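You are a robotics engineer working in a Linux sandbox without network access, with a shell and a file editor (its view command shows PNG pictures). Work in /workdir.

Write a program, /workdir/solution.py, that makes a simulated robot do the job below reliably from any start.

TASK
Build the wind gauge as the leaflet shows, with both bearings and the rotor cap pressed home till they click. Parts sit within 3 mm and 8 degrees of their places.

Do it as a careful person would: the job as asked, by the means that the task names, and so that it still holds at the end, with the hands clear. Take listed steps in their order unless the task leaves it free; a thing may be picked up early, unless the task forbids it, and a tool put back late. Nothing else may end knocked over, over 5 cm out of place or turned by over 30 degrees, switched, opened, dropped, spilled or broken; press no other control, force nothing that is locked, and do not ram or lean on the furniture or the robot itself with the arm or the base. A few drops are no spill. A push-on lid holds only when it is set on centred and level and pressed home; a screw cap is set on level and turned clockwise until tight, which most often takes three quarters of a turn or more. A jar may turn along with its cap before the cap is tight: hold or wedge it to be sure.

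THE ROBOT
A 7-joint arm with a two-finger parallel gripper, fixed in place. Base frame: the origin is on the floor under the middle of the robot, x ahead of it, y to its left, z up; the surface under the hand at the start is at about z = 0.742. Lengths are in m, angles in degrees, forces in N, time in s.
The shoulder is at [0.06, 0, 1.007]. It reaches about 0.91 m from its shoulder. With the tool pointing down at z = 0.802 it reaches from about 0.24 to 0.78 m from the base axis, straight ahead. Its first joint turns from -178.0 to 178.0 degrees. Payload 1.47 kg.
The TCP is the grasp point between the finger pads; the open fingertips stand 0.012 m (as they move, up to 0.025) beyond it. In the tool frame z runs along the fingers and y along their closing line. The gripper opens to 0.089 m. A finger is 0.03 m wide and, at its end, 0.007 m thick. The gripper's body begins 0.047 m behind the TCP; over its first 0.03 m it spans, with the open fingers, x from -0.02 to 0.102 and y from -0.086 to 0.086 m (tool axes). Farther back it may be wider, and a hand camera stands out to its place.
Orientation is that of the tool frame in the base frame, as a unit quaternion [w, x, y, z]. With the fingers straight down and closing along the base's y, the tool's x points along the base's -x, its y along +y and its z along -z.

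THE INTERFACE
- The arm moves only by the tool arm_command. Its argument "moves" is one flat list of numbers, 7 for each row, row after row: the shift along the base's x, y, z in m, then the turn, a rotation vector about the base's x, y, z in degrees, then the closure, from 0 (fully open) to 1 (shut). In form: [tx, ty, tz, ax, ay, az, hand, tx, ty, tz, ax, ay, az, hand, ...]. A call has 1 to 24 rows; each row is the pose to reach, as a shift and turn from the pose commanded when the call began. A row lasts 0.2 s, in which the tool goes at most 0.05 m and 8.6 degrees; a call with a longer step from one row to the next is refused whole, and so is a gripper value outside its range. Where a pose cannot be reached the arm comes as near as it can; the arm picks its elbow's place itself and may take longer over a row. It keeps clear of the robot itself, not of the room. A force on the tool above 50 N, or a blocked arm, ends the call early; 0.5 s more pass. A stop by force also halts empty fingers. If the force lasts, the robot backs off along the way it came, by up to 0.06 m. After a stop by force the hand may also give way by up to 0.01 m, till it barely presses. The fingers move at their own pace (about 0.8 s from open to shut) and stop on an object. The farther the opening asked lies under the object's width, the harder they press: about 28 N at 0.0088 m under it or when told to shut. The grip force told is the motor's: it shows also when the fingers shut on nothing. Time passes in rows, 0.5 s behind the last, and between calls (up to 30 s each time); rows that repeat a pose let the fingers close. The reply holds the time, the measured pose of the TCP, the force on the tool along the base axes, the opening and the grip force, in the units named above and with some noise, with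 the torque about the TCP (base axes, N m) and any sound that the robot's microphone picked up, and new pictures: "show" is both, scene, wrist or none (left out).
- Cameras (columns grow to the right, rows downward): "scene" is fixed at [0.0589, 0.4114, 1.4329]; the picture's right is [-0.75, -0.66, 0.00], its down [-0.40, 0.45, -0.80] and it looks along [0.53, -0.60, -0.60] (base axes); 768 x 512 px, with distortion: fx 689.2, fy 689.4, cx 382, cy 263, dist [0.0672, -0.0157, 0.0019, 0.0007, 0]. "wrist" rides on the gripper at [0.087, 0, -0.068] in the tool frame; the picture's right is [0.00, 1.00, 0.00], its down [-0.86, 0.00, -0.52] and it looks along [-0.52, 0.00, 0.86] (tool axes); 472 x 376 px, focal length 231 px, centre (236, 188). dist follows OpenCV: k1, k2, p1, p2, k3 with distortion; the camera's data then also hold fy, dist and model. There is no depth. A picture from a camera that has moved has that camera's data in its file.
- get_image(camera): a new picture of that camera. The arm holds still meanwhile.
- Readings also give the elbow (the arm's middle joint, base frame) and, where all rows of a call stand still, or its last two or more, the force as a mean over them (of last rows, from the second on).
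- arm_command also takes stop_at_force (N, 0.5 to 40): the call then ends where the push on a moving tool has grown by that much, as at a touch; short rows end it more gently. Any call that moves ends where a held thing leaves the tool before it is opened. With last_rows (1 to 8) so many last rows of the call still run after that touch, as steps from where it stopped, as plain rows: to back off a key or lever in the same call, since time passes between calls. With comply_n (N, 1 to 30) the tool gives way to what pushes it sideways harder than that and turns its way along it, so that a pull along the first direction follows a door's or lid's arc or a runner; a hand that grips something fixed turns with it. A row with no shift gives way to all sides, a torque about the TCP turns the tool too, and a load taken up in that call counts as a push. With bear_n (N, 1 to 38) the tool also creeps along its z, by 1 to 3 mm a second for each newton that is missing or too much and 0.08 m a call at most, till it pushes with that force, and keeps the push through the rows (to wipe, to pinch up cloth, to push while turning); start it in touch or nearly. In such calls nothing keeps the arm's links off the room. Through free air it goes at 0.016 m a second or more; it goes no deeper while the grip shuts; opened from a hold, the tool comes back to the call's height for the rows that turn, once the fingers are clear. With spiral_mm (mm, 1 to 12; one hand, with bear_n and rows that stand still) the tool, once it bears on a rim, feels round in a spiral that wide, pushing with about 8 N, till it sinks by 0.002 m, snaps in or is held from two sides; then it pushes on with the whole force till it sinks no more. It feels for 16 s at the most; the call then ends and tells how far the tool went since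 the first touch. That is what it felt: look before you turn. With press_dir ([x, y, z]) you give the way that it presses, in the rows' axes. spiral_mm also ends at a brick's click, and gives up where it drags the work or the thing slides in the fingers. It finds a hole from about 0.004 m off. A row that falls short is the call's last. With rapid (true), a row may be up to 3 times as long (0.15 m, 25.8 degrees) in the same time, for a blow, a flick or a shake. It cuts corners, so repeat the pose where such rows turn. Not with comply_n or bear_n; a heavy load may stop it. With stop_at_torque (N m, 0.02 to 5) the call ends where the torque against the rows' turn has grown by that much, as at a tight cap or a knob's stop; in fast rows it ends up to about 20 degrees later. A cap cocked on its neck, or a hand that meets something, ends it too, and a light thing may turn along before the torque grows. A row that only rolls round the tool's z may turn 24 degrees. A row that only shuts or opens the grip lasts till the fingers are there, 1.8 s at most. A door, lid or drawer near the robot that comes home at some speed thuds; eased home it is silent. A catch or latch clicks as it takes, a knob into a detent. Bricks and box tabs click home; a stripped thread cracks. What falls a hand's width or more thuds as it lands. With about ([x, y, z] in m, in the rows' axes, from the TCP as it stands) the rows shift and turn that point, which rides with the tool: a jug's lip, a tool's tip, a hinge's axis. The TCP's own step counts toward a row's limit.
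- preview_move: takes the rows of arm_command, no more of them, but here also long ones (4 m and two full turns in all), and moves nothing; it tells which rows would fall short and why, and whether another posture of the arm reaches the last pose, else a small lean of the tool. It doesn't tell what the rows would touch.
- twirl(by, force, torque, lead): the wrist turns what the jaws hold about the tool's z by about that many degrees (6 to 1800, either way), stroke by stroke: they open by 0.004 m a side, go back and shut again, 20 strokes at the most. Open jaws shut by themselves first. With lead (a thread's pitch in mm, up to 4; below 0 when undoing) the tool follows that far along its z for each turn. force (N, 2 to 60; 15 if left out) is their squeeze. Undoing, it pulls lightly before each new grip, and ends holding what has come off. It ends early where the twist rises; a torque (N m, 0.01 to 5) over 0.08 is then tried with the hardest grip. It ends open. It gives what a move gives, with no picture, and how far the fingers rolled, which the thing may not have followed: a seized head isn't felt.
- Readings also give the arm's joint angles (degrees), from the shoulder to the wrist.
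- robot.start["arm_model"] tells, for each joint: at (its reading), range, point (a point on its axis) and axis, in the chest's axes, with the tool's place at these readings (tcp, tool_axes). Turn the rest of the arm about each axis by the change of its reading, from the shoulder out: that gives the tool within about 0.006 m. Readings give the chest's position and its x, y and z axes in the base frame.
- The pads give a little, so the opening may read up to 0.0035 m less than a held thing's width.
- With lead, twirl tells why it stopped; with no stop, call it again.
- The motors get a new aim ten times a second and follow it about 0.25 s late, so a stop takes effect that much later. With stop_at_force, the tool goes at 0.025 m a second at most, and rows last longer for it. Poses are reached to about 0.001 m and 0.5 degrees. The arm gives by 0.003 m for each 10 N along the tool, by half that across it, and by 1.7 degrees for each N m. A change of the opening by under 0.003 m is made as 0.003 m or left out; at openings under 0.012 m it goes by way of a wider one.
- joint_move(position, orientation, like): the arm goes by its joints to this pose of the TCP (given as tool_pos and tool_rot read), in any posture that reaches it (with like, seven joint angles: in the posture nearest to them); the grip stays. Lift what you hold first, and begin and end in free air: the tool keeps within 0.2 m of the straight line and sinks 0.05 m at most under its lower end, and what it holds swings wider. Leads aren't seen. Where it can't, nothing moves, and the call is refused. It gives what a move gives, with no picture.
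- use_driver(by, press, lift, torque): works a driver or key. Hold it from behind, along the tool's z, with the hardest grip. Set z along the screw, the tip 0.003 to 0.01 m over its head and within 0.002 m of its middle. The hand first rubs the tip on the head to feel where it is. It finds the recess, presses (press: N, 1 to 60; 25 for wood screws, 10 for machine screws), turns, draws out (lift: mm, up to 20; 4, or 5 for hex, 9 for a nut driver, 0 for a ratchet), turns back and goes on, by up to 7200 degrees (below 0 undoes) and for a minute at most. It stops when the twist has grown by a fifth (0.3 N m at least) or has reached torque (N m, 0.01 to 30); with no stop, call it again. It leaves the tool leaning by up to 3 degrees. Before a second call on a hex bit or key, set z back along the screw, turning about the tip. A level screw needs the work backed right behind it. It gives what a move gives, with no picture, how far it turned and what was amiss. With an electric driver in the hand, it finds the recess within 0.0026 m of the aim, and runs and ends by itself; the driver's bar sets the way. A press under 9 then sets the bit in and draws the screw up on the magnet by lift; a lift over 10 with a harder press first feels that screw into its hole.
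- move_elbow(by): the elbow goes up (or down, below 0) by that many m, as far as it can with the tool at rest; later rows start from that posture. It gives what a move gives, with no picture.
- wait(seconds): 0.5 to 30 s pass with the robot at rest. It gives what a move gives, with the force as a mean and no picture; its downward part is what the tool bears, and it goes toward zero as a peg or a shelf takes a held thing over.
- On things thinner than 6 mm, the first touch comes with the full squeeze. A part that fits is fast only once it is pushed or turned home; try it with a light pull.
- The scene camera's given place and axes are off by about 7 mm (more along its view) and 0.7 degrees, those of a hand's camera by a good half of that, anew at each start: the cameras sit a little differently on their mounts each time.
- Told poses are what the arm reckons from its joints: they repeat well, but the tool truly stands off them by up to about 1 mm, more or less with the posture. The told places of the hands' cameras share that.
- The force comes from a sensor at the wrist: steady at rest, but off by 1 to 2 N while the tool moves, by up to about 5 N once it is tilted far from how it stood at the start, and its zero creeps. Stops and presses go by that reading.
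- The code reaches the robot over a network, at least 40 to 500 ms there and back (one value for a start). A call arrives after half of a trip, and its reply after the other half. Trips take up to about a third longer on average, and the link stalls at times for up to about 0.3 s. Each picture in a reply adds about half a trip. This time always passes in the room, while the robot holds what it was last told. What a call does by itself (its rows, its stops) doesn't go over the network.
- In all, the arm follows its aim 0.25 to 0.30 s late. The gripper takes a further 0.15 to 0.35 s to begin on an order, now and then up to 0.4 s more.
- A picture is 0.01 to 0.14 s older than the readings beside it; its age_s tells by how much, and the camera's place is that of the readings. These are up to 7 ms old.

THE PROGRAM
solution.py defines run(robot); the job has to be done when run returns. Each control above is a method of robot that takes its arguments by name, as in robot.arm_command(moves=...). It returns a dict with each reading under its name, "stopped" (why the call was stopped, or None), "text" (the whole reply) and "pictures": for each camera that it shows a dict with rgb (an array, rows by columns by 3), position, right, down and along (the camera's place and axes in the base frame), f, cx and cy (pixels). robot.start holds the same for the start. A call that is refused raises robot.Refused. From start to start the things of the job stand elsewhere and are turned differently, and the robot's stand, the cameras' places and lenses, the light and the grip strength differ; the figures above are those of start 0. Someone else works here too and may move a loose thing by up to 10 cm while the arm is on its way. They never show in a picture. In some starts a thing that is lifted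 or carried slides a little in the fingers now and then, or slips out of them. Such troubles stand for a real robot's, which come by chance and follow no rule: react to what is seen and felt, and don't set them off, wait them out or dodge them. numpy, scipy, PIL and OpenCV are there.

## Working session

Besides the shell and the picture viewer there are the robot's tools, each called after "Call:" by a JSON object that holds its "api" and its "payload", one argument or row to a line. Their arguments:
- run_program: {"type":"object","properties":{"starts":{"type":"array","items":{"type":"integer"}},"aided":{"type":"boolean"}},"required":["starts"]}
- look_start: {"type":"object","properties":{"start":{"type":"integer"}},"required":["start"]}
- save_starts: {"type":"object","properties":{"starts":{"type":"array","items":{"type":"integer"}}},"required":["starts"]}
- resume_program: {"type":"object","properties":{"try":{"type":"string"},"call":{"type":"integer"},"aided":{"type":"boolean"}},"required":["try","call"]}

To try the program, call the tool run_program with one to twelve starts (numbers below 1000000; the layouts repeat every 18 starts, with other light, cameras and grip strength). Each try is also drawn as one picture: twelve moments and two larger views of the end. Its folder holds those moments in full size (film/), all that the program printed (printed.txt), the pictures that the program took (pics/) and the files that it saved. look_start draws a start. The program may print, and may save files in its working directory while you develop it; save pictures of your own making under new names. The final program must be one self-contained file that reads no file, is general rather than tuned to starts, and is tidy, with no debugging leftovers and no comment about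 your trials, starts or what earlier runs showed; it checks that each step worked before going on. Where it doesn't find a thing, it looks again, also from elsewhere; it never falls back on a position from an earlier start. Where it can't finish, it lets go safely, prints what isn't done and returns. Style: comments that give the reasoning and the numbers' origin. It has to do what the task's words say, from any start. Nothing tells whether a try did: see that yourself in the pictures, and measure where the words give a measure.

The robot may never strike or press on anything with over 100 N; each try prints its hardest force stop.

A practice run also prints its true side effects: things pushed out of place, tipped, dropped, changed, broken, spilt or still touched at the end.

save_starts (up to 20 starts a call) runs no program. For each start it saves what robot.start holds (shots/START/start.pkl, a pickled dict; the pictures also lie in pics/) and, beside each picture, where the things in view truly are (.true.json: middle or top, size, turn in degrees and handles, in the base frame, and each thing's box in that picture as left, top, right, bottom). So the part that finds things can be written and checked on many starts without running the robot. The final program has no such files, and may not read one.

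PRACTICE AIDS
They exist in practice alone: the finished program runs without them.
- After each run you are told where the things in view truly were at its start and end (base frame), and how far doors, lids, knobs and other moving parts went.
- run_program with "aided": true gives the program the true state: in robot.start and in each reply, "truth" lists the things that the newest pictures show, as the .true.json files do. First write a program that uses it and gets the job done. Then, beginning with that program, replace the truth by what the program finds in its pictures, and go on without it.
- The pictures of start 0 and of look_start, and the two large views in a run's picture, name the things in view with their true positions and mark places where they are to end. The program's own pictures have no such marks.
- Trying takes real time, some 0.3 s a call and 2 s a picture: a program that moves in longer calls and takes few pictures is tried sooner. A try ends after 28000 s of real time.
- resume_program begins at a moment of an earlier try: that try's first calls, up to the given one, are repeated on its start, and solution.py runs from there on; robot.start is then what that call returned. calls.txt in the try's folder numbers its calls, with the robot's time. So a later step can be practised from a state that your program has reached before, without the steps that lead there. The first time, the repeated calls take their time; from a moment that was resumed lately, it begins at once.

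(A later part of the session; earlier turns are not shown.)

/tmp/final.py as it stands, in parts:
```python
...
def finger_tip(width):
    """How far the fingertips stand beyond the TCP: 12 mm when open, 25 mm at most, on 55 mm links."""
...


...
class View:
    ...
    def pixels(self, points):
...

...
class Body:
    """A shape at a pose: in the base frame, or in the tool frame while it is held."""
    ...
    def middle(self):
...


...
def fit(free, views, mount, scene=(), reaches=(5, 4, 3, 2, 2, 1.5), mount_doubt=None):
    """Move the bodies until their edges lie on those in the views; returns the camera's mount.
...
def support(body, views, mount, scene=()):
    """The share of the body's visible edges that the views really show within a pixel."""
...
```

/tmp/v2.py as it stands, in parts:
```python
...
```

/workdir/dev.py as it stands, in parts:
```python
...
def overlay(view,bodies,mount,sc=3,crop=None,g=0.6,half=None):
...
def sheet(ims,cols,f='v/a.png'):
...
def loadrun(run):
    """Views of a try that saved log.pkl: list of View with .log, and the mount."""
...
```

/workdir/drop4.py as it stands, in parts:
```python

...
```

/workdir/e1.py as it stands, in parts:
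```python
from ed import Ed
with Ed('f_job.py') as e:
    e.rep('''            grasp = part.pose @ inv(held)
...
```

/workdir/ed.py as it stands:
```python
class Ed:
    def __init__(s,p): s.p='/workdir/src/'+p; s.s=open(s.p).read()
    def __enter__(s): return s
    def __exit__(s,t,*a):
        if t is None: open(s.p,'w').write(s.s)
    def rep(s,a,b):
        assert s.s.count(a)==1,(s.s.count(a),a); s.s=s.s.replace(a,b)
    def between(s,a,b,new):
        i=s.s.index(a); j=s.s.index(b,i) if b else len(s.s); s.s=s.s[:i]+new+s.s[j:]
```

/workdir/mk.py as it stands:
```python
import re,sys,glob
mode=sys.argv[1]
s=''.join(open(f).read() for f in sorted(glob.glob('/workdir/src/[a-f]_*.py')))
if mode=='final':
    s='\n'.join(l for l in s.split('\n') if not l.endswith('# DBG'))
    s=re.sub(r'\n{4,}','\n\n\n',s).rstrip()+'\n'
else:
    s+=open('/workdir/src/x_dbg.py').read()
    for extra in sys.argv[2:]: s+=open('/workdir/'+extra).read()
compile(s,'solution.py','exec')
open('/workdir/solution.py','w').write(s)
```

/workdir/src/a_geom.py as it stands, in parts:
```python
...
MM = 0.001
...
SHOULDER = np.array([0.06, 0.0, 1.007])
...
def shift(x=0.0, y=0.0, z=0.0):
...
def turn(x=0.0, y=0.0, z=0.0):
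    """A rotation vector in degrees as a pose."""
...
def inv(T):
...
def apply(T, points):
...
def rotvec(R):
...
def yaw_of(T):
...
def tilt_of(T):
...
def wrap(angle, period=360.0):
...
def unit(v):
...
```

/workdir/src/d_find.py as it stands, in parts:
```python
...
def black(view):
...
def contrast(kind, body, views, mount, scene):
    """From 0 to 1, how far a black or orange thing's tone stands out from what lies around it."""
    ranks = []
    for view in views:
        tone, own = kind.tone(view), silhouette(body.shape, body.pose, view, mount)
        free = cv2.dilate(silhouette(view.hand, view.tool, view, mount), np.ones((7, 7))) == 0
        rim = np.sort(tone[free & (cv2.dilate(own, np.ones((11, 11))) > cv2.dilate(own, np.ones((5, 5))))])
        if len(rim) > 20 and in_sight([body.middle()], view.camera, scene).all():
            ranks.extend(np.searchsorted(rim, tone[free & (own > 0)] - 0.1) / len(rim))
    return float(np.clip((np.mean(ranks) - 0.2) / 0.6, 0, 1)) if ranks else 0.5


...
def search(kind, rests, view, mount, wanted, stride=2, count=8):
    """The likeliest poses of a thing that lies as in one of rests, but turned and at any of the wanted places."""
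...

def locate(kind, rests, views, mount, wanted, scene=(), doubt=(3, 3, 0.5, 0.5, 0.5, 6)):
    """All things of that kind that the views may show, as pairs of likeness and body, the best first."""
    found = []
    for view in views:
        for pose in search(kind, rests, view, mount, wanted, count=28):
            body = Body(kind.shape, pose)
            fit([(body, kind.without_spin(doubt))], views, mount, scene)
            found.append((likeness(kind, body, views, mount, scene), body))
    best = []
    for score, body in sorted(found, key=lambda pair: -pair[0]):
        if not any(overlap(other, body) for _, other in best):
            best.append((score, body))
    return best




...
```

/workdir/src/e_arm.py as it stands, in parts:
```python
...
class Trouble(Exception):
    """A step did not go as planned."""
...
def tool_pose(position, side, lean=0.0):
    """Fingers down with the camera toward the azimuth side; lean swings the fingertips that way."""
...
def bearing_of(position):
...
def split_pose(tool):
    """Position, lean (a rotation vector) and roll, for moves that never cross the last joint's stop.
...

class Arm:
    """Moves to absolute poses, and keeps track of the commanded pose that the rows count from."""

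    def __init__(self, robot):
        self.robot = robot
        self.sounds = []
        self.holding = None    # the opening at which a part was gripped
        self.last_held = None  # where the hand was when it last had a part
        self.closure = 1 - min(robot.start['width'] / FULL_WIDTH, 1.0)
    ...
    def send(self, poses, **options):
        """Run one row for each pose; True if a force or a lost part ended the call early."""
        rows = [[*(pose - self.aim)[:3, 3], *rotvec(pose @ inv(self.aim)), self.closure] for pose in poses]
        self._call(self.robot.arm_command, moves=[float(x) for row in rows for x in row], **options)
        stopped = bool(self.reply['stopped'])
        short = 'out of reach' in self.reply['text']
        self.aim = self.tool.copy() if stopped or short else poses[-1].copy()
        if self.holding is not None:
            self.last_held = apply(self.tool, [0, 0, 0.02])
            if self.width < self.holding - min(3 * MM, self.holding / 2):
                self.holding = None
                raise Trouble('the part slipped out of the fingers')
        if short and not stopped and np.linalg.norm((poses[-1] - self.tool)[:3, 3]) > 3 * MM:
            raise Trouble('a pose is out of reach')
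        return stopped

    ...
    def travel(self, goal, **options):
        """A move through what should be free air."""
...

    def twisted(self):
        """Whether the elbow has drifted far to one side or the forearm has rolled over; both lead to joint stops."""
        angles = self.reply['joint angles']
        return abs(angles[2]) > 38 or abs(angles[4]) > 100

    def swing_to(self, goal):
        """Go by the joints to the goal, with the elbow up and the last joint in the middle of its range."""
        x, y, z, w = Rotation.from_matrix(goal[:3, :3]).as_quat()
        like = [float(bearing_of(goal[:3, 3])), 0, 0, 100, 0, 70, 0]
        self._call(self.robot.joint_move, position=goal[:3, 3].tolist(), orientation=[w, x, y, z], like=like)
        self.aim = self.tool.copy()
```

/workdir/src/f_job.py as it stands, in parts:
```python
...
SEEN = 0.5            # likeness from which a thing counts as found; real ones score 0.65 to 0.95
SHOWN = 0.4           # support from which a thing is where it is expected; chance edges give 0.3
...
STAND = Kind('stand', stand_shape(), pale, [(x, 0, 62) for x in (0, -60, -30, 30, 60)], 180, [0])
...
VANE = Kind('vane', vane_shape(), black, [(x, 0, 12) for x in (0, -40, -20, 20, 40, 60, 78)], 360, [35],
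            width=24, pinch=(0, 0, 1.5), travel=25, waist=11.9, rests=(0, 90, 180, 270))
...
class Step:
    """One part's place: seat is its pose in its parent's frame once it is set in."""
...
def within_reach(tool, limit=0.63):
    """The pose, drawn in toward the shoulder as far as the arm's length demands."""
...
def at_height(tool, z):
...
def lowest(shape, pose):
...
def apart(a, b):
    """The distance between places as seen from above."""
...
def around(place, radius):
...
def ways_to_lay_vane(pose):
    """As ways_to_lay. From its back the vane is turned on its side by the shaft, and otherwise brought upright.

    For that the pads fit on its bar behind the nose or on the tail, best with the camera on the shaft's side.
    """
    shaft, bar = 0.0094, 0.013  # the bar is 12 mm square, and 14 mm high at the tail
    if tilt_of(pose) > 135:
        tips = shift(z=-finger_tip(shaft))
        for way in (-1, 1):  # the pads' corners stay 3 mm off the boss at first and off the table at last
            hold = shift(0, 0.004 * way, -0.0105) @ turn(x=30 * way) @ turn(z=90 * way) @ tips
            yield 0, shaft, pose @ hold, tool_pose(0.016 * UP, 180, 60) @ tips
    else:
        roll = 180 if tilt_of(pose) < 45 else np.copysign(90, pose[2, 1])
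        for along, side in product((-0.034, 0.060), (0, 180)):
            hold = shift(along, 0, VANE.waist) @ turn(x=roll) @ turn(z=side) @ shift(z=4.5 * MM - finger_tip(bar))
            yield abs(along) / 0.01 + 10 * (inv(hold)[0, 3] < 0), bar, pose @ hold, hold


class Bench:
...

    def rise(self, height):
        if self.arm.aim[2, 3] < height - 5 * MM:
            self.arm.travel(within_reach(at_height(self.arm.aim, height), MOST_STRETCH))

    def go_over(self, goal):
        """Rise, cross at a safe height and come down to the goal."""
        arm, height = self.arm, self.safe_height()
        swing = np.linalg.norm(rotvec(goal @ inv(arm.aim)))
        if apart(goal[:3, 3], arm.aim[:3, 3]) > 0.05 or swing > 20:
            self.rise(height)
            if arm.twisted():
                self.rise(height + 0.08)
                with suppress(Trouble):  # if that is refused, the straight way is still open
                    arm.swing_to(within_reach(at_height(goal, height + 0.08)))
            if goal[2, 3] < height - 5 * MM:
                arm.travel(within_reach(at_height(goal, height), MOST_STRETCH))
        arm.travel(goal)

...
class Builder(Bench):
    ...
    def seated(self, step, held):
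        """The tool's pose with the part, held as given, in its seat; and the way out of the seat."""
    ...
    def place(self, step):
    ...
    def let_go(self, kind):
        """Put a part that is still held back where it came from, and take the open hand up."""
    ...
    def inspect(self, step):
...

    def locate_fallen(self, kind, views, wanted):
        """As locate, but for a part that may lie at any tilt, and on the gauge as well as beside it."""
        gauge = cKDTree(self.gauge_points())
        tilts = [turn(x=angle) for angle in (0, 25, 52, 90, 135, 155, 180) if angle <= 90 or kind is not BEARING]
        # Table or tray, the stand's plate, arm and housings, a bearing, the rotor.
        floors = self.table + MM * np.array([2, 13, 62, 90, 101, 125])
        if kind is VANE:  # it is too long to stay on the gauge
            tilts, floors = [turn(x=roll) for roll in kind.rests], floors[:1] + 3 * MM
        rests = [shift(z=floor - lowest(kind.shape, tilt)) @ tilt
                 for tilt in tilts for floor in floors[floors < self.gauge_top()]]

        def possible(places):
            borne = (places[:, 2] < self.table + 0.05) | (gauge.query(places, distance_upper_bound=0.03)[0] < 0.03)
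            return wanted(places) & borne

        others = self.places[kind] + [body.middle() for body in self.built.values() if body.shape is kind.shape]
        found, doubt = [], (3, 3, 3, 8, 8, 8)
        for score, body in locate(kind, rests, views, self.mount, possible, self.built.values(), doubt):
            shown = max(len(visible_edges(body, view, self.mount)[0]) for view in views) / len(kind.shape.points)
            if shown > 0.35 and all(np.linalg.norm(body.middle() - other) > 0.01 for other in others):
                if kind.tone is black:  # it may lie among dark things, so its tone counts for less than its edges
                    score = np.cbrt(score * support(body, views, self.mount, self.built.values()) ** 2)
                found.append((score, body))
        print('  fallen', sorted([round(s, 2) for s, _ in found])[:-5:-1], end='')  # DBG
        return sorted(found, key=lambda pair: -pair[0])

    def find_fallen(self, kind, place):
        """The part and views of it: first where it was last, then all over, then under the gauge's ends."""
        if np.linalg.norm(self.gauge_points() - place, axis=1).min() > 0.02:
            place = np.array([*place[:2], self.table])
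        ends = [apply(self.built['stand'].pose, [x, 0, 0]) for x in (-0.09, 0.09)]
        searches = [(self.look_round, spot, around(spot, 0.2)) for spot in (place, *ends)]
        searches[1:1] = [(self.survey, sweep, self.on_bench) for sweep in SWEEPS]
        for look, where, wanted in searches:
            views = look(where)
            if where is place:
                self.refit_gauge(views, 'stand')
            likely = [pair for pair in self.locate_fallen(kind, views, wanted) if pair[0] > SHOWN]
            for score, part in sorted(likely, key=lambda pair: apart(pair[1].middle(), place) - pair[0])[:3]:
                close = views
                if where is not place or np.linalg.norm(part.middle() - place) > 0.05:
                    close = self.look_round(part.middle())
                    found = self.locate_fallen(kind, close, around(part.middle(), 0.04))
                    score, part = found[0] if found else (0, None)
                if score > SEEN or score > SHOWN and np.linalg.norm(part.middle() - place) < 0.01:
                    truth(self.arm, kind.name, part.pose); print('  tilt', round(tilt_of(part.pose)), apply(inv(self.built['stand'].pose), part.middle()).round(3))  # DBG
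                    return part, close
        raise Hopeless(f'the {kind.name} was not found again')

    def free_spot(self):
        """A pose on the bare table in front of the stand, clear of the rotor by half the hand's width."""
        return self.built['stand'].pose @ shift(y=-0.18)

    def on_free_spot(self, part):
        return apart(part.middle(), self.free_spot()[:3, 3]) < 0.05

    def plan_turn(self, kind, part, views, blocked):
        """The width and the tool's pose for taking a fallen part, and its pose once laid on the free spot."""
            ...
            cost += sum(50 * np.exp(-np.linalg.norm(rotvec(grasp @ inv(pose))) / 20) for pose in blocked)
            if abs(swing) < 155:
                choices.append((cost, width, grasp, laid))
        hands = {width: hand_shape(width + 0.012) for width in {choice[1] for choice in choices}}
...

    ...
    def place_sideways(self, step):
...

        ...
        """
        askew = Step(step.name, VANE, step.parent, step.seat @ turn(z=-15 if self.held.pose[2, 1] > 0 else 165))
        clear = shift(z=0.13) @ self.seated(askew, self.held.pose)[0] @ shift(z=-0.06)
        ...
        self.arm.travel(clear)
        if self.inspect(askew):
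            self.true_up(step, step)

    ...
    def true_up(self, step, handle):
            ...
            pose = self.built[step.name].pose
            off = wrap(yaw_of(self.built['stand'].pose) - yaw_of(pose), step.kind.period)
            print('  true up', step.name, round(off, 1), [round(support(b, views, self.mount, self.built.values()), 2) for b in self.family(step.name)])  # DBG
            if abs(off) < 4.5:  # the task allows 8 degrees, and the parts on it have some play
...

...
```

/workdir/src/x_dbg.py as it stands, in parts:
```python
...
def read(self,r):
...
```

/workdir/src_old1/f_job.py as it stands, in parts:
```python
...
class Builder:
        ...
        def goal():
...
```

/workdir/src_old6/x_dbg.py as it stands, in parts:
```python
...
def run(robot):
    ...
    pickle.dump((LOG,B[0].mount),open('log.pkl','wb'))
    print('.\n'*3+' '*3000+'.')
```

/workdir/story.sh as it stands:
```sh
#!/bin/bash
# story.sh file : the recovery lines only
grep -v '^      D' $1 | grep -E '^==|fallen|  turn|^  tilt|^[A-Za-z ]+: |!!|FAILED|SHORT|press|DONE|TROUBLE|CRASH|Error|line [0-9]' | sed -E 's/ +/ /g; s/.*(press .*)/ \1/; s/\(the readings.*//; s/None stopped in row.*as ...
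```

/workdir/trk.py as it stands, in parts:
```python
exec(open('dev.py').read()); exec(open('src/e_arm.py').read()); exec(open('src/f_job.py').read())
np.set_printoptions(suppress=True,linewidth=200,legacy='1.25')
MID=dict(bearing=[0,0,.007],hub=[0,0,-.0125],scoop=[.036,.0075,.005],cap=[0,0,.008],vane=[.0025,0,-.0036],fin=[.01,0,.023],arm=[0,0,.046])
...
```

Call:
{"api": "run_program", "payload": {
  "starts": [248,249,250],
  "aided": true
}}

```text
start 248: the program ran to its end; ended at 1103 s after 637 calls; force stops 0; side effects: pressed on landing table with the arm or base; picture: runs/034_start248/film.png
truly, at the start (base frame, m): wind gauge arm middle [0.687, -0.178, 0.791], turned -95.0 degrees; rotor hub middle [0.743, 0.189, 0.785], turned -95.0 degrees; wind scoop middle [0.768, 0.096, 0.77], turned -95.0 degrees; wind scoop middle [0.693, 0.102, 0.77], turned -95.0 degrees; wind scoop middle [0.618, 0.108, 0.77], turned -95.0 degrees; wind vane middle [0.686, -0.503, 0.777], turned -111.0 degrees; tail fin middle [0.623, -0.459, 0.785], turned -112.0 degrees; sealed bearing middle [0.565, -0.415, 0.756], turned -112.0 degrees; sealed bearing middle [0.538, -0.485, 0.756], turned -112.0 degrees; rotor cap middle [0.643, 0.197, 0.757], turned -95.0 degrees; rotor parts tray middle [0.687, 0.124, 0.762], turned -95.0 degrees
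truly, at the end (base frame, m): wind gauge arm middle [0.689, -0.178, 0.791], turned -92.0 degrees; rotor hub middle [0.743, 0.189, 0.785], turned -95.0 degrees; wind scoop middle [0.768, 0.096, 0.77], turned -95.0 degrees; wind scoop middle [0.693, 0.102, 0.77], turned -95.0 degrees; wind scoop middle [0.618, 0.108, 0.77], turned -95.0 degrees; wind vane middle [0.686, -0.291, 0.845], turned -92.0 degrees; tail fin middle [0.684, -0.362, 0.886], turned -92.0 degrees; sealed bearing middle [0.559, -0.41, 0.756], turned -110.0 degrees; sealed bearing middle [0.686, -0.288, 0.839], turned -88.0 degrees; rotor cap middle [0.643, 0.197, 0.757], turned -95.0 degrees































































































































































































































































































































































































































































































































































































































































































































































































































































































































































































































































































































































































































































































































































































































































































































































































































































































































































































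


































































































































































































































































































































































































































































































































































































































































































































































































.

start 249: the program ran to its end; ended at 1085 s after 409 calls; force stops 0; side effects: none; picture: runs/034_start249/film.png
truly, at the start (base frame, m): wind gauge arm middle [0.681, -0.121, 0.783], turned -93.0 degrees; rotor hub middle [0.726, 0.247, 0.776], turned -93.0 degrees; wind scoop middle [0.753, 0.155, 0.762], turned -93.0 degrees; wind scoop middle [0.678, 0.159, 0.762], turned -93.0 degrees; wind scoop middle [0.603, 0.163, 0.762], turned -93.0 degrees; wind vane middle [0.698, -0.402, 0.769], turned -88.0 degrees; tail fin middle [0.623, -0.387, 0.776], turned -88.0 degrees; sealed bearing middle [0.552, -0.369, 0.748], turned -88.0 degrees; sealed bearing middle [0.554, -0.444, 0.748], turned -88.0 degrees; rotor cap middle [0.626, 0.253, 0.749], turned -93.0 degrees; rotor parts tray middle [0.672, 0.18, 0.754], turned -93.0 degrees
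truly, at the end (base frame, m): wind gauge arm middle [0.681, -0.121, 0.783], turned -93.0 degrees; rotor hub middle [0.726, 0.247, 0.776], turned -93.0 degrees; wind scoop middle [0.753, 0.155, 0.762], turned -93.0 degrees; wind scoop middle [0.678, 0.159, 0.762], turned -93.0 degrees; wind scoop middle [0.603, 0.163, 0.762], turned -93.0 degrees; wind vane middle [0.63, -0.27, 0.768], turned -38.0 degrees; tail fin middle [0.622, -0.387, 0.776], turned -88.0 degrees; sealed bearing middle [0.552, -0.369, 0.748], turned -88.0 degrees; sealed bearing middle [0.675, -0.231, 0.831], turned -81.0 degrees; rotor cap middle [0.626, 0.253, 0.749], turned -93.0 degrees






























































































































































































































































































































































































































































































































































































































































































































































































































































































































































































































































































































































































































































































































































































































































































































































































































































































































































































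



































































































































































































































































































































































































































































































































































































































































































































































































.

start 250: the program ran to its end; ended at 944 s after 410 calls; force stops 0; side effects: pressed on landing table with the arm or base; picture: runs/034_start250/film.png
truly, at the start (base frame, m): wind gauge arm middle [0.661, 0.148, 0.793], turned -81.0 degrees; rotor hub middle [0.626, 0.517, 0.787], turned -81.0 degrees; wind scoop middle [0.673, 0.433, 0.772], turned -81.0 degrees; wind scoop middle [0.599, 0.421, 0.772], turned -81.0 degrees; wind scoop middle [0.525, 0.409, 0.772], turned -81.0 degrees; wind vane middle [0.758, -0.146, 0.779], turned -76.0 degrees; tail fin middle [0.682, -0.148, 0.787], turned -76.0 degrees; sealed bearing middle [0.609, -0.145, 0.758], turned -76.0 degrees; sealed bearing middle [0.627, -0.218, 0.758], turned -76.0 degrees; rotor cap middle [0.527, 0.501, 0.759], turned -81.0 degrees
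truly, at the end (base frame, m): wind gauge arm middle [0.661, 0.148, 0.793], turned -81.0 degrees; rotor hub middle [0.626, 0.517, 0.787], turned -81.0 degrees; wind scoop middle [0.673, 0.433, 0.772], turned -81.0 degrees; wind scoop middle [0.599, 0.421, 0.772], turned -81.0 degrees; wind scoop middle [0.525, 0.409, 0.772], turned -81.0 degrees; wind vane middle [0.679, 0.036, 0.847], turned -80.0 degrees; tail fin middle [0.691, -0.034, 0.888], turned -80.0 degrees; sealed bearing middle [0.609, -0.145, 0.758], turned -76.0 degrees; sealed bearing middle [0.678, 0.039, 0.841], turned -51.0 degrees; rotor cap middle [0.527, 0.501, 0.759], turned -81.0 degrees































































































































































































































































































































































































































































































































































































































































































































































































































































































































































































































































































































































































































































































































































































































































































































































































































































































































































































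


































































































































































































































































































































































































































































































































































































































































































































































































.
```

```bash
cd /workdir && for d in runs/034_*; do echo "#### $d"; ./story.sh $d/printed.txt 120 | cut -c1-1100 | sed -n 2,5p;  grep -m1 "D wind vane" $d/printed.txt; grep -o "true up.*\|Stopped.*" $d/printed.txt | tr '\n' '|'; done
```

```text
#### runs/034_start248
== vane 168.5|vane: SIMULATED DROP.| stand 0.75 4 [0.8 0.2] f0.53, 0.3 f0.5, 0.23 T tilt 90 err [ 0.3 0.6 -2. ] 1.9| tilt 88 [ 0.211 -0.092 0.017]| turn 32 13 [ 2. -3. -109.] [50. 16. 20.] 0| turn weight 0.39| !! 451.4 [0.6719, -0.2483, 0.876] 0.0141 None stopped in row 3: the arm was blocked (forearm on something outside); the| !! 453.8 [0.6721, -0.248, 0.8771] 0.0141 None stopped in row 2: the arm was blocked (forearm on something outside); the| !! 456.1 [0.672, -0.2477, 0.8786] 0.0141 None stopped in row 2: the arm was blocked (forearm on something outside); the| !! 458.5 [0.672, -0.248, 0.8801] 0.0141 None stopped in row 2: the arm was blocked (forearm on something outside); the | !! 459.7 [0.6721, -0.2476, 0.882] 0.0141 None stopped in row 3: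 the arm was blocked; the commanded pose is now the meas| !! 465.0 [0.6736, -0.2466, 0.8844] 0.0141 None stopped in row 3: the arm was blocked (forearm on something outside); th| !! 470.1 [0.6738, -0.2459, 0.8864] 0.0141 None stopped in row 3: the arm was blocked (forearm on something outside); th| !! 476.7 [0.6744, -0.2457, 0.8885] 0.0141 N
== fin 1004.7|DONE 1102.7|
      D wind vane [0.581, -0.367, 0.765] -108.0 90
true up vane 13.7 [0.76]|true up vane -0.2 [0.82]|#### runs/034_start249
== vane 167.3|vane: SIMULATED DROP.| stand 0.78 4 [ 0.1 -0.3] f0.39, 0.37 f0.62, 0.49 f0.41 f0.39, 0.19 f0.25, 0.18 f0.64, 0.52 f0.42 f0.36, 0.29 f0.37, 0.1|Not done: vane, fin.|DONE 1085.0|
      D wind vane [0.63, -0.27, 0.768] -38.0 167
Stopped: the vane was not found again.|#### runs/034_start250
== vane 171.8|vane: SIMULATED DROP.| stand 0.6 3 [ 0. -0.3] f0.65, 0.33 T tilt 92 err [ 1.4 -0. -0.5] -2.9| tilt 92 [0.285 0.02 0.016]| turn 19 13 [ 4. -1. -64.] [ 50. -16. 20.] 0| turn weight 0.72| !! 429.0 [0.6551, 0.0068, 0.8762] 0.014 None stopped in row 3: the arm was blocked (forearm on something outside); the | !! 430.5 [0.6545, 0.0074, 0.8776] 0.014 None stopped in row 3: the arm was blocked (forearm on something outside); the | !! 431.9 [0.6552, 0.0073, 0.8774] 0.014 None stopped in row 3: the arm was blocked (forearm on something outside); the | !! 433.6 [0.6552, 0.0073, 0.8781] 0.014 None stopped in row 3: the arm was blocked (forearm on something outside); the | !! 437.0 [0.6548, 0.0079, 0.8794] 0.014 None stopped in row 2: the arm was blocked (forearm on something outside); the | !! 438.3 [0.6546, 0.008, 0.8799] 0.014 None stopped in row 3: the arm was blocked (forearm on something outside); the c| !! 439.7 [0.655, 0.0079, 0.8798] 0.014 None stopped in row 3: the arm was blocked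 (forearm on something outside); the c| !! 441.3 [0.6544, 0.0078, 0.8812] 0.014 None stopped i
== fin 814.3|DONE 943.9|
      D wind vane [0.718, -0.118, 0.763] -64.0 92
true up vane -165.1 [0.84]|true up vane -125.0 [0.81]|true up vane -84.8 [0.8]|true up vane -44.7 [0.87]|true up vane -5.1 [0.79]|true up vane 0.1 [0.81]|
```

```bash
cd /workdir && cat > /tmp/ik.py <<'EOF'
exec(open('trk.py').read().split("if __name")[0])
from scipy.optimize import least_squares
st=pickle.load(open(glob.glob('shots/*/start.pkl')[0],'rb')); am=st['arm_model']
J=am['joints'] if 'joints' in am else am
print([j['range'] for j in J])
T0=shift(*am['tcp']); T0[:3,:3]=np.array(am['tool_axes']).T
def fk(q):
    T=shift(z=1.007); pts=[]
    for j,a in zip(J,q):
        p=shift(*j['point']); pts.append(apply(T,j['point'])); T=T@p@turn(*(a-j['at'])*np.array(j['axis']))@inv(p)
    return T@T0,pts
for pos in ([0.65,-0.1,0.86],[0.64,-0.28,0.86],[0.57,-0.12,1.08]):
  for cam in (1,-1):
    az=bearing_of(pos)+22
    G=tool_pose(pos,az,90)@turn(z=90*cam)
    for s in (1,-1):
        q0=np.array([bearing_of(pos),-10,0,60,150*s,40,0.])
        r=least_squares(lambda q:np.r_[(fk(q)[0]-G)[:3,3]*1000,rotvec(fk(q)[0]@inv(G)),q[2]*0.1],q0)
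        if s==1: print(pos,cam,r.x.round(),round(r.cost,2),fk(r.x)[1][5].round(3))
EOF
python3 /tmp/ik.py
```

```text
Traceback (most recent call last):
  File "/tmp/ik.py", line 5, in <module>
    print([j['range'] for j in J])
           ~^^^^^^^^^
TypeError: string indices must be integers, not 'str'
```

```bash
cd /workdir && sed -i "s/am=st\['arm_model'\]/am=st['arm_model']; am=am if 'tcp' in am else list(am.values())[0]; print(list(am))/" /tmp/ik.py && python3 /tmp/ik.py
```

```text
['at', 'range', 'point', 'axis', 'slides', 'tcp', 'tool_axes']Traceback (most recent call last):
  File "/tmp/ik.py", line 5, in <module>
    print([j['range'] for j in J])
           ~^^^^^^^^^
TypeError: string indices must be integers, not 'str'
```

```bash
cd /workdir && sed -i "s/^J=.*/J=[{k:am[k][i] for k in ('at','range','point','axis')} for i in range(7)]/; s/; print(list(am))//" /tmp/ik.py && python3 /tmp/ik.py
```

```text
[[-175.0, 175.0], [-116.0, 118.0], [-175.0, 175.0], [-3.0, 181.0], [-175.0, 175.0], [-95.0, 178.0], [-175.0, 175.0]]
[0.65, -0.1, 0.86] 1 [ -14. -193.   -0.  275.   74.   27.   18.] 0.0 [ 0.393 -0.082  0.836]
[0.65, -0.1, 0.86] -1 [ -32. -212.    0.  289.  257.  -45.   19.] 0.0 [ 0.424 -0.223  0.884]
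[0.64, -0.28, 0.86] 1 [ -29. -202.   -0.  284.   75.   27.   17.] 0.0 [ 0.398 -0.191  0.838]
[0.64, -0.28, 0.86] -1 [ -46. -219.   -0.  300.  260.  -43.   13.] 0.0 [ 0.389 -0.338  0.878]
[0.57, -0.12, 1.08] 1 [ -25. -208.    0.  255.   44.   53.   60.] 0.0 [ 0.32  -0.12   1.014]
[0.57, -0.12, 1.08] -1 [-24. -16.   0. 145. 135.  50. 123.] 0.0 [ 0.32  -0.117  1.144]
```

```bash
cd /workdir && python3 - <<'EOF'
s=open('/tmp/ik.py').read().split('for pos in')[0]
exec(s)
lo,hi=np.array([j['range'] for j in J]).T
for pos in ([0.65,-0.1,0.86],[0.64,-0.28,0.86],[0.60,-0.12,1.04]):
  for cam in (1,-1):
    G=tool_pose(pos,bearing_of(pos)+22,90)@turn(z=90*cam); out=set()
    for j5,j6,j7 in product((140,-140,30,-30),(50,-40),(-90,90)):
        q0=np.array([bearing_of(pos),10,0,130,j5,j6,j7],float)
        r=least_squares(lambda q:np.r_[(fk(q)[0]-G)[:3,3]*1000,rotvec(fk(q)[0]@inv(G)),q[2]*0.1],q0,bounds=(lo,hi),max_nfev=40)
        if r.cost<0.1: out.add((tuple(r.x.round().astype(int).tolist()),float(fk(r.x)[1][5][2].round(3))))
    print(pos,cam,out)
EOF
```

```text
[[-175.0, 175.0], [-116.0, 118.0], [-175.0, 175.0], [-3.0, 181.0], [-175.0, 175.0], [-95.0, 178.0], [-175.0, 175.0]]
[0.65, -0.1, 0.86] 1 {((-22, 30, 0, 132, 144, 75, -79), 0.935), ((-24, 58, 0, 117, -37, -86, 93), 0.784)}
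[0.65, -0.1, 0.86] -1 {((-24, 58, 0, 117, -37, -86, -87), 0.784), ((-22, 30, 0, 132, 144, 75, 101), 0.935)}
[0.64, -0.28, 0.86] 1 {((-36, 35, 0, 122, 145, 71, -77), 0.934), ((-39, 61, 0, 107, -36, -80, 97), 0.785)}
[0.64, -0.28, 0.86] -1 {((-39, 61, 0, 107, -36, -80, -83), 0.785), ((-36, 35, 0, 122, 145, 71, 103), 0.934)}
[0.6, -0.12, 1.04] 1 {((-23, -5, 0, 142, 138, 55, -63), 1.108), ((-31, 22, 0, 138, -42, -75, 103), 0.966)}
[0.6, -0.12, 1.04] -1 {((-23, -5, 0, 142, 138, 55, 117), 1.108), ((-31, 22, 0, 138, -42, -75, -77), 0.966)}
```

```bash
cd /workdir && cat > /tmp/e11.py <<'EOF'
from ed import Ed
with Ed('e_arm.py') as e:
    e.rep('''class Arm:''','''def forearm_roll(tool):
    """The fifth joint's best angle. For a level tool it is rolled over, or else the wrist would hang on the table."""
    return 140 if tilt_of(tool) < 100 else 0


class Arm:''')
    e.between("    def twisted(self):","    def swing_to",'''    def twisted(self, goal):
        """Whether elbow or forearm are far from the posture that suits the goal; that leads to joint stops."""
        angles = self.reply['joint angles']
        return abs(angles[2]) > 38 or abs(angles[4] - forearm_roll(goal)) > (35 if forearm_roll(goal) else 100)

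''')
    e.rep("0, 0, 100, 0, 70, 0]","0, 0, 100, forearm_roll(goal), 70, 0]")
    e.rep('''        if short and not stopped and''','''        if stopped and 'blocked' in self.reply['stopped']:
            raise Trouble('the arm was blocked')
        if short and not stopped and''')
with Ed('f_job.py') as e:
    e.rep('''            if arm.twisted():
''','''            if arm.twisted(goal):
''')
    e.rep('''                    arm.swing_to(within_reach(at_height(goal, height + 0.08)))
''','''                    arm.swing_to(within_reach(at_height(goal, height + 0.08)))
                if forearm_roll(goal) and arm.twisted(goal):
                    raise Trouble('the arm cannot hold the hand level here')
''')
    e.between("        askew = Step(step.name","        if self.inspect(askew):",'''        x, y, _ = self.seated(step, self.held.pose)[0][:3, 2]
        # 22 degrees off the line from the shoulder keep the rolled-over forearm 30 degrees from its stop.
        heading = bearing_of(apply(self.built[step.parent].pose, step.seat[:3, 3])) + 22
        askew = Step(step.name, VANE, step.parent, step.seat @ turn(z=heading - np.degrees(np.arctan2(y, x))))
        self.place(askew)
        self.let_go(VANE)
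''')
    e.rep('''            off = wrap(yaw_of(self.built['stand'].pose) - yaw_of(pose), step.kind.period)
''','''            # A reversed vane is turned clockwise, so that the camera passes on the side away from the robot.
            off = wrap(yaw_of(self.built['stand'].pose) - yaw_of(pose), step.kind.period)
            off -= 360 * (off > 130)
''')
    e.rep('''            if abs(swing) < 155:
''','''            if abs(swing) < 155 and (lean < 65 or abs(swing) > 45):  # a flat hand straight ahead hangs the wrist low
''')
    e.rep('''        if kind is VANE:  # it is too long to stay on the gauge
            tilts, floors = [turn(x=roll) for roll in kind.rests], floors[:1] + 3 * MM
''','''        if kind is VANE:  # it is too long to stay on the gauge, and on its back it tips toward either end
            tilts = [turn(x=roll) for roll in kind.rests] + [turn(y=pitch) for pitch in (167, 193)]
            floors = floors[:1] + 3 * MM
''')
with Ed('x_dbg.py') as e:
    e.rep("'\\n'*3000","' '*3000")
EOF
PYTHONPATH=. python3 /tmp/e11.py; export OMP_NUM_THREADS=1 OPENBLAS_NUM_THREADS=1; timeout 500 python3 -u /tmp/v2.py 034_start249; grep -l "arm was blocked" runs/0[12]*/printed.txt; python3 mk.py debug drop4.py
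```

```text
  fallen [0.46, 0.37, 0.36, 0.3]034_start249 71 [  1.6 146.8  -8.6] 167 176 pitch -1 0.47 0.89 [0.1, 0.4, 0.6, 0.6, 0.3]
runs/020_start221/printed.txt
```

Call:
{"api": "run_program", "payload": {
  "starts": [251,252,253],
  "aided": true
}}

```text
start 251: the program ran to its end; ended at 342 s after 147 calls; force stops 0; side effects: none; picture: runs/035_start251/film.png
truly, at the start (base frame, m): wind gauge arm middle [0.656, -0.187, 0.788], turned -104.0 degrees; rotor hub middle [0.768, 0.167, 0.781], turned -104.0 degrees; wind scoop middle [0.778, 0.071, 0.767], turned -104.0 degrees; wind scoop middle [0.706, 0.089, 0.767], turned -104.0 degrees; wind scoop middle [0.633, 0.106, 0.767], turned -104.0 degrees; wind vane middle [0.618, -0.497, 0.774], turned -98.0 degrees; tail fin middle [0.547, -0.469, 0.781], turned -99.0 degrees; sealed bearing middle [0.48, -0.439, 0.753], turned -99.0 degrees; sealed bearing middle [0.469, -0.513, 0.753], turned -99.0 degrees; rotor cap middle [0.671, 0.191, 0.754], turned -104.0 degrees; vane parts tray middle [0.549, -0.49, 0.759], turned -99.0 degrees
truly, at the end (base frame, m): wind gauge arm middle [0.656, -0.187, 0.788], turned -104.0 degrees; rotor hub middle [0.768, 0.167, 0.781], turned -104.0 degrees; wind scoop middle [0.778, 0.071, 0.767], turned -104.0 degrees; wind scoop middle [0.706, 0.089, 0.767], turned -104.0 degrees; wind scoop middle [0.633, 0.106, 0.767], turned -104.0 degrees; wind vane middle [0.6, -0.46, 0.758], turned -141.0 degrees; tail fin middle [0.547, -0.469, 0.781], turned -98.0 degrees; sealed bearing middle [0.63, -0.293, 0.836], turned -95.0 degrees; sealed bearing middle [0.469, -0.513, 0.753], turned -99.0 degrees; rotor cap middle [0.671,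 0.191, 0.754], turned -104.0 degrees
                                                                                                                                                                                                                                                                                                                                                                                                                                                                                                                                                                                                                                                                                                                                                                                                                                                                                                                                                                                                                                                                                                                                                                                                                                                                                                                                                                                                                                                                                                                                                                                                                                                                                                                                                                                                                                                                                                                                                                                                                                                                                                                                                                                                                                                                                                                                                                                                                                                          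                                                                                                                                        .

start 252: the program ran to its end; ended at 941 s after 355 calls; force stops 0; side effects: none; picture: runs/035_start252/film.png
truly, at the start (base frame, m): wind gauge arm middle [0.643, -0.187, 0.786], turned -95.0 degrees; rotor hub middle [0.701, 0.179, 0.78], turned -95.0 degrees; wind scoop middle [0.726, 0.086, 0.765], turned -95.0 degrees; wind scoop middle [0.651, 0.093, 0.765], turned -95.0 degrees; wind scoop middle [0.576, 0.099, 0.765], turned -95.0 degrees; wind vane middle [0.629, -0.489, 0.772], turned -91.0 degrees; tail fin middle [0.554, -0.471, 0.78], turned -91.0 degrees; sealed bearing middle [0.485, -0.449, 0.751], turned -91.0 degrees; sealed bearing middle [0.484, -0.524, 0.751], turned -91.0 degrees; rotor cap middle [0.602, 0.188, 0.752], turned -95.0 degrees; rotor parts tray middle [0.645, 0.114, 0.757], turned -95.0 degrees
truly, at the end (base frame, m): wind gauge arm middle [0.643, -0.187, 0.786], turned -95.0 degrees; rotor hub middle [0.701, 0.179, 0.78], turned -95.0 degrees; wind scoop middle [0.726, 0.086, 0.765], turned -95.0 degrees; wind scoop middle [0.651, 0.093, 0.765], turned -95.0 degrees; wind scoop middle [0.576, 0.099, 0.765], turned -95.0 degrees; wind vane middle [0.592, -0.347, 0.763], turned -89.0 degrees; tail fin middle [0.554, -0.47, 0.78], turned -91.0 degrees; sealed bearing middle [0.633, -0.296, 0.834], turned -86.0 degrees; sealed bearing middle [0.483, -0.524, 0.751], turned -91.0 degrees; rotor cap middle [0.602, 0.188, 0.752], turned -95.0 degrees
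                                                                                                                                                                                                                                                                                                                                                                                                                                                                                                                                                                                                                                                                                                                                                                                                                                                                                                                                                                                                                                                                                                                                                                                                                                                                                                                                                                                                                                                                                                                                                                                                                                                                                                                                                                                                                                                                                                                                                                                                                                                                                                                                                                                                                                                                                                                                                                                                                                                                                                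                                                                                                  .

start 253: the program ran to its end; ended at 2847 s after 1042 calls; force stops 0; side effects: none; picture: runs/035_start253/film.png
truly, at the start (base frame, m): wind gauge arm middle [0.649, -0.178, 0.783], turned -98.0 degrees; rotor hub middle [0.723, 0.185, 0.776], turned -98.0 degrees; wind scoop middle [0.743, 0.091, 0.762], turned -98.0 degrees; wind scoop middle [0.669, 0.101, 0.762], turned -98.0 degrees; wind scoop middle [0.595, 0.111, 0.762], turned -98.0 degrees; wind vane middle [0.633, -0.457, 0.769], turned -90.0 degrees; tail fin middle [0.558, -0.439, 0.776], turned -91.0 degrees; sealed bearing middle [0.488, -0.418, 0.748], turned -91.0 degrees; sealed bearing middle [0.487, -0.493, 0.748], turned -91.0 degrees; rotor cap middle [0.624, 0.198, 0.749], turned -98.0 degrees
truly, at the end (base frame, m): wind gauge arm middle [0.649, -0.178, 0.783], turned -98.0 degrees; rotor hub middle [0.723, 0.185, 0.776], turned -98.0 degrees; wind scoop middle [0.743, 0.091, 0.762], turned -98.0 degrees; wind scoop middle [0.669, 0.101, 0.762], turned -98.0 degrees; wind scoop middle [0.595, 0.111, 0.762], turned -98.0 degrees; wind vane middle [0.587, -0.4, 0.754], turned -85.0 degrees; tail fin middle [0.557, -0.439, 0.776], turned -90.0 degrees; sealed bearing middle [0.487, -0.419, 0.748], turned -90.0 degrees; sealed bearing middle [0.635, -0.287, 0.831], turned -83.0 degrees; rotor cap middle [0.624, 0.198, 0.749], turned -98.0 degrees
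                                                                                                                                                                                                                                                                                                                                                                                                                                                                                                                                                                                                                                                                                                                                                                                                                                                                                                                                                                                                                                                                                                                                                                                                                                                                                                                                                                                                                                                                                                                                                                                                                                                                                                                                                                                                                                                                                                                                                                                                                                                                                                                                                                                                                                                                                                                                                                                                                                                                                                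                                                                                                  .
```

```bash
cd /workdir && for d in runs/035_*; do echo "#### $d"; ./story.sh $d/printed.txt 120 | cut -c1-800 | sed -n 2,5p;  grep -m1 "D wind vane" $d/printed.txt; grep -o "true up.*\|Stopped.*" $d/printed.txt | tr '\n' '|'; done
```

```text
#### runs/035_start251
== vane 187.0|vane: SIMULATED DROP.| stand 0.74 4 [ 0.7 -0.2] f0.51, 0.27 T tilt 92 err [-0.5 1.2 -0.3] 3.7| tilt 91 [0.289 0.002 0.015]|Stopped: the fingers cannot get at the vane.|Not done: vane, fin.|DONE 342.3|
      D wind vane [0.6, -0.46, 0.758] -141.0 92
Stopped: the fingers cannot get at the vane.|#### runs/035_start252
== vane 163.0|vane: SIMULATED DROP.| stand 0.79 4 [ 0.1 -0.3] f0.36, 0.32 f0.59, 0.55 f0.41, 0.22 f0.17 f0.38, 0.32 f0.53, 0.5 f0.32, 0.22 f0.36, 0.12 falle|Not done: vane, fin.|DONE 940.6|
      D wind vane [0.592, -0.347, 0.763] -89.0 19
Stopped: the vane was not found again.|#### runs/035_start253
== vane 171.1|vane: SIMULATED DROP.| stand 0.56 4 [ 0.3 -0.1] f0.42, 0.29 f0.57, 0.49 f0.49, 0.18 f0.18 f0.41, 0.2 f0.54, 0.47 f0.51, 0.19 T tilt 90 err [-0| tilt 91 [ 0.241 -0.022 0.016]| turn 39 13 [ 5. -0. -85.] [ 50. -16. 20.] 0| turn weight 0.63|vane: the arm cannot hold the hand level here.| stand 0.75 4 [0.1 0.1] f0.5, 0.29 f0.49, 0.18 f0.56, 0.51 f0.47, 0.2 f0.14 f0.38, 0.23 f0.54, 0.43 f0.52, 0.17 T tilt 9| tilt 91 [ 0.241 -0.023 0.016]| turn 41 13 [ 5. -1. -85.] [ 51. -16. 20.] 0| turn weight 0.65|vane: the arm cannot hold the hand level here.| stand 0.81 4 [0.2 0.1] f0.48, 0.41 f0.49, 0.16 f0.29, 0.14 f0.51, 0.47 f0.47, 0.2 f0.31, 0.25 f0.2 f0.5, 0.48 f0.52, 0.| tilt 91 [ 0.241 -0.024 0.016]| turn 42 13 [ 5. -1. -85.] [ 51. -16. 20.] 0| turn weight 0.54|vane: the arm cannot hold
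      D wind vane [0.593, -0.4, 0.754] -84.0 90
Stopped: the vane could not be set in.|
```

```bash
cd /workdir && grep -n -m3 -B1 -A1 "joint_move" <(tail -n +150 runs/035_start253/calls.txt) | cut -c1-250 | head -12; python3 - <<'EOF'
import pickle
L,m=pickle.load(open('runs/035_start253/log.pkl','rb'))
for l in [l for l in L if l['tag'].startswith('dump')][1:3]: print(l['clock'],l['q'],l['tool'][:3,2].round(2),l['tool'][:3,3].round(3))
EOF
grep -i -m2 refus runs/035_start253/calls.txt | cut -c1-300
```

```text
37-186 451.6 s arm_command
38:187 457.1 s joint_move
39-188 458.2 s arm_command
--
141-290 738.0 s arm_command
142:291 743.4 s joint_move
143-292 744.7 s arm_command
--
147-296 749.5 s arm_command
148:297 751.9 s joint_move
149-298 754.0 s arm_command
633.8 [-41.9, 37.4, 7.3, 61.8, -0.5, 83.5, 48.6] [ 0.    0.08 -1.  ] [ 0.573 -0.374  0.981]
1114.7 [-28.4, 37.5, -15.4, 62.8, 13.6, 83.5, 42.1] [ 0.01  0.09 -1.  ] [ 0.572 -0.374  0.98 ]
```

```bash
cd /workdir && python3 mk.py final && cat >> solution.py <<'EOF'
def run(robot):
    r=robot.start; print(r['joint angles'],r['tool_pos'],r['elbow'])
    b=float(bearing_of(r['tool_pos']))
    for like in ([b-12,0,0,140,140,60,0],[b-12,0,0,140,140,60,-70],[b-12,0,0,140,140,60,110]):
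        try: print(like,robot.joint_move(position=r['tool_pos'],orientation=r['tool_rot'],like=like)['joint angles'])
        except robot.Refused as e: print(e)
EOF
```

```text
(no output)
```

Call:
{"api": "resume_program", "payload": {
  "try": "035_start253",
  "call": 187
}}

```text
start 253: the program ran to its end; ended at 463 s after 3 calls; force stops 0; side effects: none; picture: runs/036_start253/film.png
truly, at the start (base frame, m): wind gauge arm middle [0.649, -0.178, 0.783], turned -98.0 degrees; rotor hub middle [0.723, 0.185, 0.776], turned -98.0 degrees; wind scoop middle [0.743, 0.091, 0.762], turned -98.0 degrees; wind scoop middle [0.669, 0.101, 0.762], turned -98.0 degrees; wind scoop middle [0.595, 0.111, 0.762], turned -98.0 degrees; wind vane middle [0.633, -0.457, 0.769], turned -90.0 degrees; tail fin middle [0.558, -0.439, 0.776], turned -91.0 degrees; sealed bearing middle [0.488, -0.418, 0.748], turned -91.0 degrees; sealed bearing middle [0.487, -0.493, 0.748], turned -91.0 degrees; rotor cap middle [0.624, 0.198, 0.749], turned -98.0 degrees
truly, at the end (base frame, m): wind gauge arm middle [0.649, -0.178, 0.783], turned -98.0 degrees; rotor hub middle [0.723, 0.185, 0.776], turned -98.0 degrees; wind scoop middle [0.743, 0.091, 0.762], turned -98.0 degrees; wind scoop middle [0.669, 0.101, 0.762], turned -98.0 degrees; wind scoop middle [0.595, 0.111, 0.762], turned -98.0 degrees; wind vane middle [0.593, -0.4, 0.754], turned -84.0 degrees; tail fin middle [0.558, -0.438, 0.776], turned -91.0 degrees; sealed bearing middle [0.488, -0.418, 0.748], turned -91.0 degrees; sealed bearing middle [0.635, -0.287, 0.831], turned -83.0 degrees; rotor cap middle [0.624, 0.198, 0.749], turned -98.0 degrees; wind gauge leaflet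 middle [0.858, -0.279, 0.869], turned -101.0 degrees; vane parts tray middle [0.563, -0.458, 0.754], turned -91.0 degrees; rotor parts tray middle [0.665, 0.122, 0.754], turned -98.0 degrees
[12.2, 20.1, -38.5, 89.2, 12.9, 75.1, 119.1] [0.5888, -0.1864, 1.0066] [0.2029, -0.0021, 1.2678]
[-31.41736139069212, 0, 0, 140, 140, 60, 0] [-143.7, -51.8, 89.8, 85.7, 52.2, 92.9, 96.6]
[-31.41736139069212, 0, 0, 140, 140, 60, -70] [-143.6, -51.8, 89.7, 85.7, 52.2, 92.9, 96.6]
[-31.41736139069212, 0, 0, 140, 140, 60, 110] [-143.6, -51.8, 89.7, 85.7, 52.2, 92.9, 96.6]
```

```bash
cd /workdir && cat > /tmp/e12.py <<'EOF'
from ed import Ed
with Ed('e_arm.py') as e:
    e.between("def forearm_roll(tool):","class Arm:",'''def lies_level(tool):
    return tilt_of(tool) < 100


''')
    e.between("    def twisted(self, goal):","    def swing_to",'''    def twisted(self):
        """Whether the elbow has drifted far to one side or the forearm has rolled over; both lead to joint stops."""
        angles = self.reply['joint angles']
        return abs(angles[2]) > 38 or abs(angles[4]) > 100

''')
    e.rep("0, 0, 100, forearm_roll(goal), 70, 0]","0, 0, 100, 0, 70, 0]")
with Ed('f_job.py') as e:
    e.rep('''            if arm.twisted(goal):
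''','''            if lies_level(goal) != lies_level(arm.aim):
                self.tip_hand(goal, height + 0.08)
            if arm.twisted() and not lies_level(goal):
''')
    e.rep('''                if forearm_roll(goal) and arm.twisted(goal):
                    raise Trouble('the arm cannot hold the hand level here')
''','')
    e.rep('''    def go_over(self, goal):''','''    def tip_hand(self, goal, height):
        """Change between a hanging and a level hand, over the free spot and by way of pointing to the left.

        That puts the wrist joint 76 mm above the level hand. Tipped straight ahead, it would hang down to the table.
        """
        arm, place = self.arm, shift(*self.free_spot()[:2, 3], height)
        hanging = tool_pose([0, 0, 0], split_pose(goal if lies_level(goal) else arm.aim)[5])
        left = turn(*70 * unit((place[:3, 3] - SHOULDER) * [1, 1, 0])) @ hanging
        way = (hanging, left, shift(*-goal[:3, 3]) @ goal) if lies_level(goal) else (left, hanging)
        self.rise(height)
        for attitude in way:
            arm.travel(place @ attitude)
            print('  tip', arm.reply['joint angles'])  # DBG
        if arm.reply['joint angles'][5] < 10:
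            raise Trouble('the wrist has bent the wrong way')

    def go_over(self, goal):''')
    s=e.s; i=s.index("    def free_spot(self):"); j=s.index("    def on_free_spot"); fs=s[i:j]; e.s=s[:i]+s[j:]
    e.rep("    def rise(self, height):",fs+"    def rise(self, height):")
    e.rep('''        for along, side in product((-0.034, 0.060), (0, 180)):
            hold = shift(along, 0, VANE.waist) @ turn(x=roll) @ turn(z=side) @ shift(z=4.5 * MM - finger_tip(bar))
''','''        for along, side, lean in product((-0.034, 0.060), (0, 180), (0, -12, 12, -24, 24)):
            tips = shift(along, 0, VANE.waist) @ turn(x=roll) @ shift(z=(4.5 - abs(lean) / 6) * MM)
            hold = tips @ turn(z=side) @ turn(y=lean) @ shift(z=-finger_tip(bar))
''')
    e.rep('''        if kind is VANE:  # it is too long to stay on the gauge, and on its back it tips toward either end
            tilts = [turn(x=roll) for roll in kind.rests] + [turn(y=pitch) for pitch in (167, 193)]
''','''        if kind is VANE:  # too long to stay on the gauge; on its shaft or its back it tips toward either end
            tilts = [turn(x=roll) for roll in kind.rests] + [turn(y=pitch) for pitch in (-16, 16, 167, 193)]
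''')
    e.rep('''                if score > SEEN or score > SHOWN and np.linalg.norm(part.middle() - place) < 0.01:
''','''                if score > (SHOWN if part and np.linalg.norm(part.middle() - place) < 0.01 else SEEN):
''')
EOF
PYTHONPATH=. python3 /tmp/e12.py; cat > /tmp/v3.py <<'EOF'
exec(open('trk.py').read().split("if __name")[0])
ims=[]
for run in ('034_start249','035_start252','035_start253'):
    vs,m=loadrun('runs/'+run)
    r=[v for v in vs if 'look_round' in v.log['tag']][:4]
    t=[t for v in r for t in v.log['truth'] if t['name']=='wind vane'][0]
    best=[]; sc=[Body(STAND.shape,r[0].log['built']['stand'])]
    for roll,p in product((t['tilt'],-t['tilt'],90*round(t['tilt']/90)),range(-18,19,6)):
        P=turn(z=t['yaw'])@turn(y=p)@turn(x=roll); P=shift(*(t['centre']-apply(P,MID['vane'])))@P
        b=Body(VANE.shape,P); fit([(b,(1,1,1,4,4,4))],r,m,sc); best.append((round(support(b,r,m,sc),2),roll,p,b))
    s,roll,p,b=max(best,key=lambda x:x[0]); print(s,roll,p,round(contrast(VANE,b,r,m,sc),2),round(lowest(b.shape,b.pose)-sc[0].pose[2,3],3),[np.mean([map_coordinates(black(v),q[::-1,None],order=1)>0 for q in v.pixels(apply(inv(v.camera@m)@b.pose,VANE.spots))]).round(1) for v in r])
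    v=min(r,key=lambda v:apart(v.camera[:3,3],b.middle()))
    ims.append(overlay(v,[b],m,sc=2,crop=b.middle(),half=90))
sheet(ims,3)
EOF
OMP_NUM_THREADS=1 python3 /tmp/v3.py
```

```text
0.71 167 -6 0.91 0.001 [1.0, 1.0, 0.9, 0.9]
0.77 0 18 0.99 0.0 [1.0, 1.0, 1.0, 1.0]
0.59 90 6 0.66 0.004 [0.6, 1.0, 1.0, 1.0]
```

View /workdir/v/a.png

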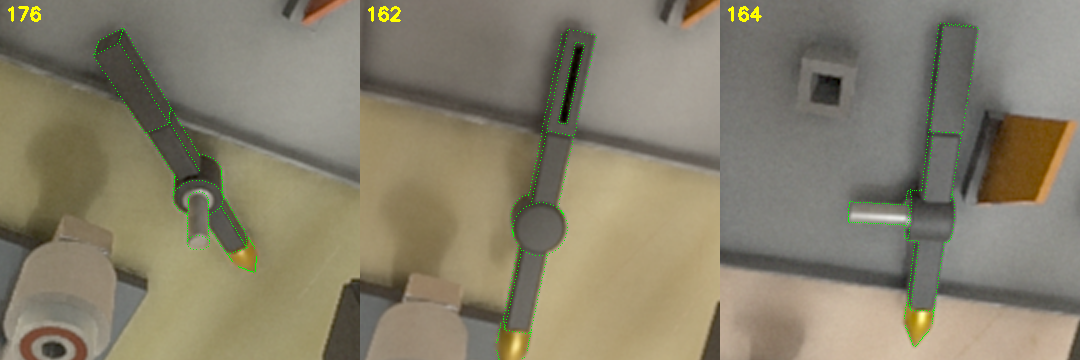

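```bash
cd /workdir && cat > /tmp/e13.py <<'EOF'
from ed import Ed
with Ed('d_find.py') as e:
    e.rep("doubt=(3, 3, 0.5, 0.5, 0.5, 6)):","doubt=(3, 3, 0.5, 0.5, 0.5, 6), hints=()):")
    e.rep('''    for view in views:
        for pose in search(kind, rests, view, mount, wanted, count=28):
''','''    for poses in (hints, *(search(kind, rests, view, mount, wanted, count=28) for view in views)):
        for pose in poses:
''')
with Ed('f_job.py') as e:
    e.rep("def locate_fallen(self, kind, views, wanted):","def locate_fallen(self, kind, views, wanted, hints=()):")
    e.rep("possible, self.built.values(), doubt):","possible, self.built.values(), doubt, hints):")
    e.rep("found = self.locate_fallen(kind, close, around(part.middle(), 0.04))","hints = [part.pose @ turn(x=roll) for roll in (0, -20, 20, 90, 180, 270)]\n                    found = self.locate_fallen(kind, close, around(part.middle(), 0.04), hints)")
EOF
PYTHONPATH=. python3 /tmp/e13.py; python3 mk.py debug drop4.py
```

```text
(no output)
```

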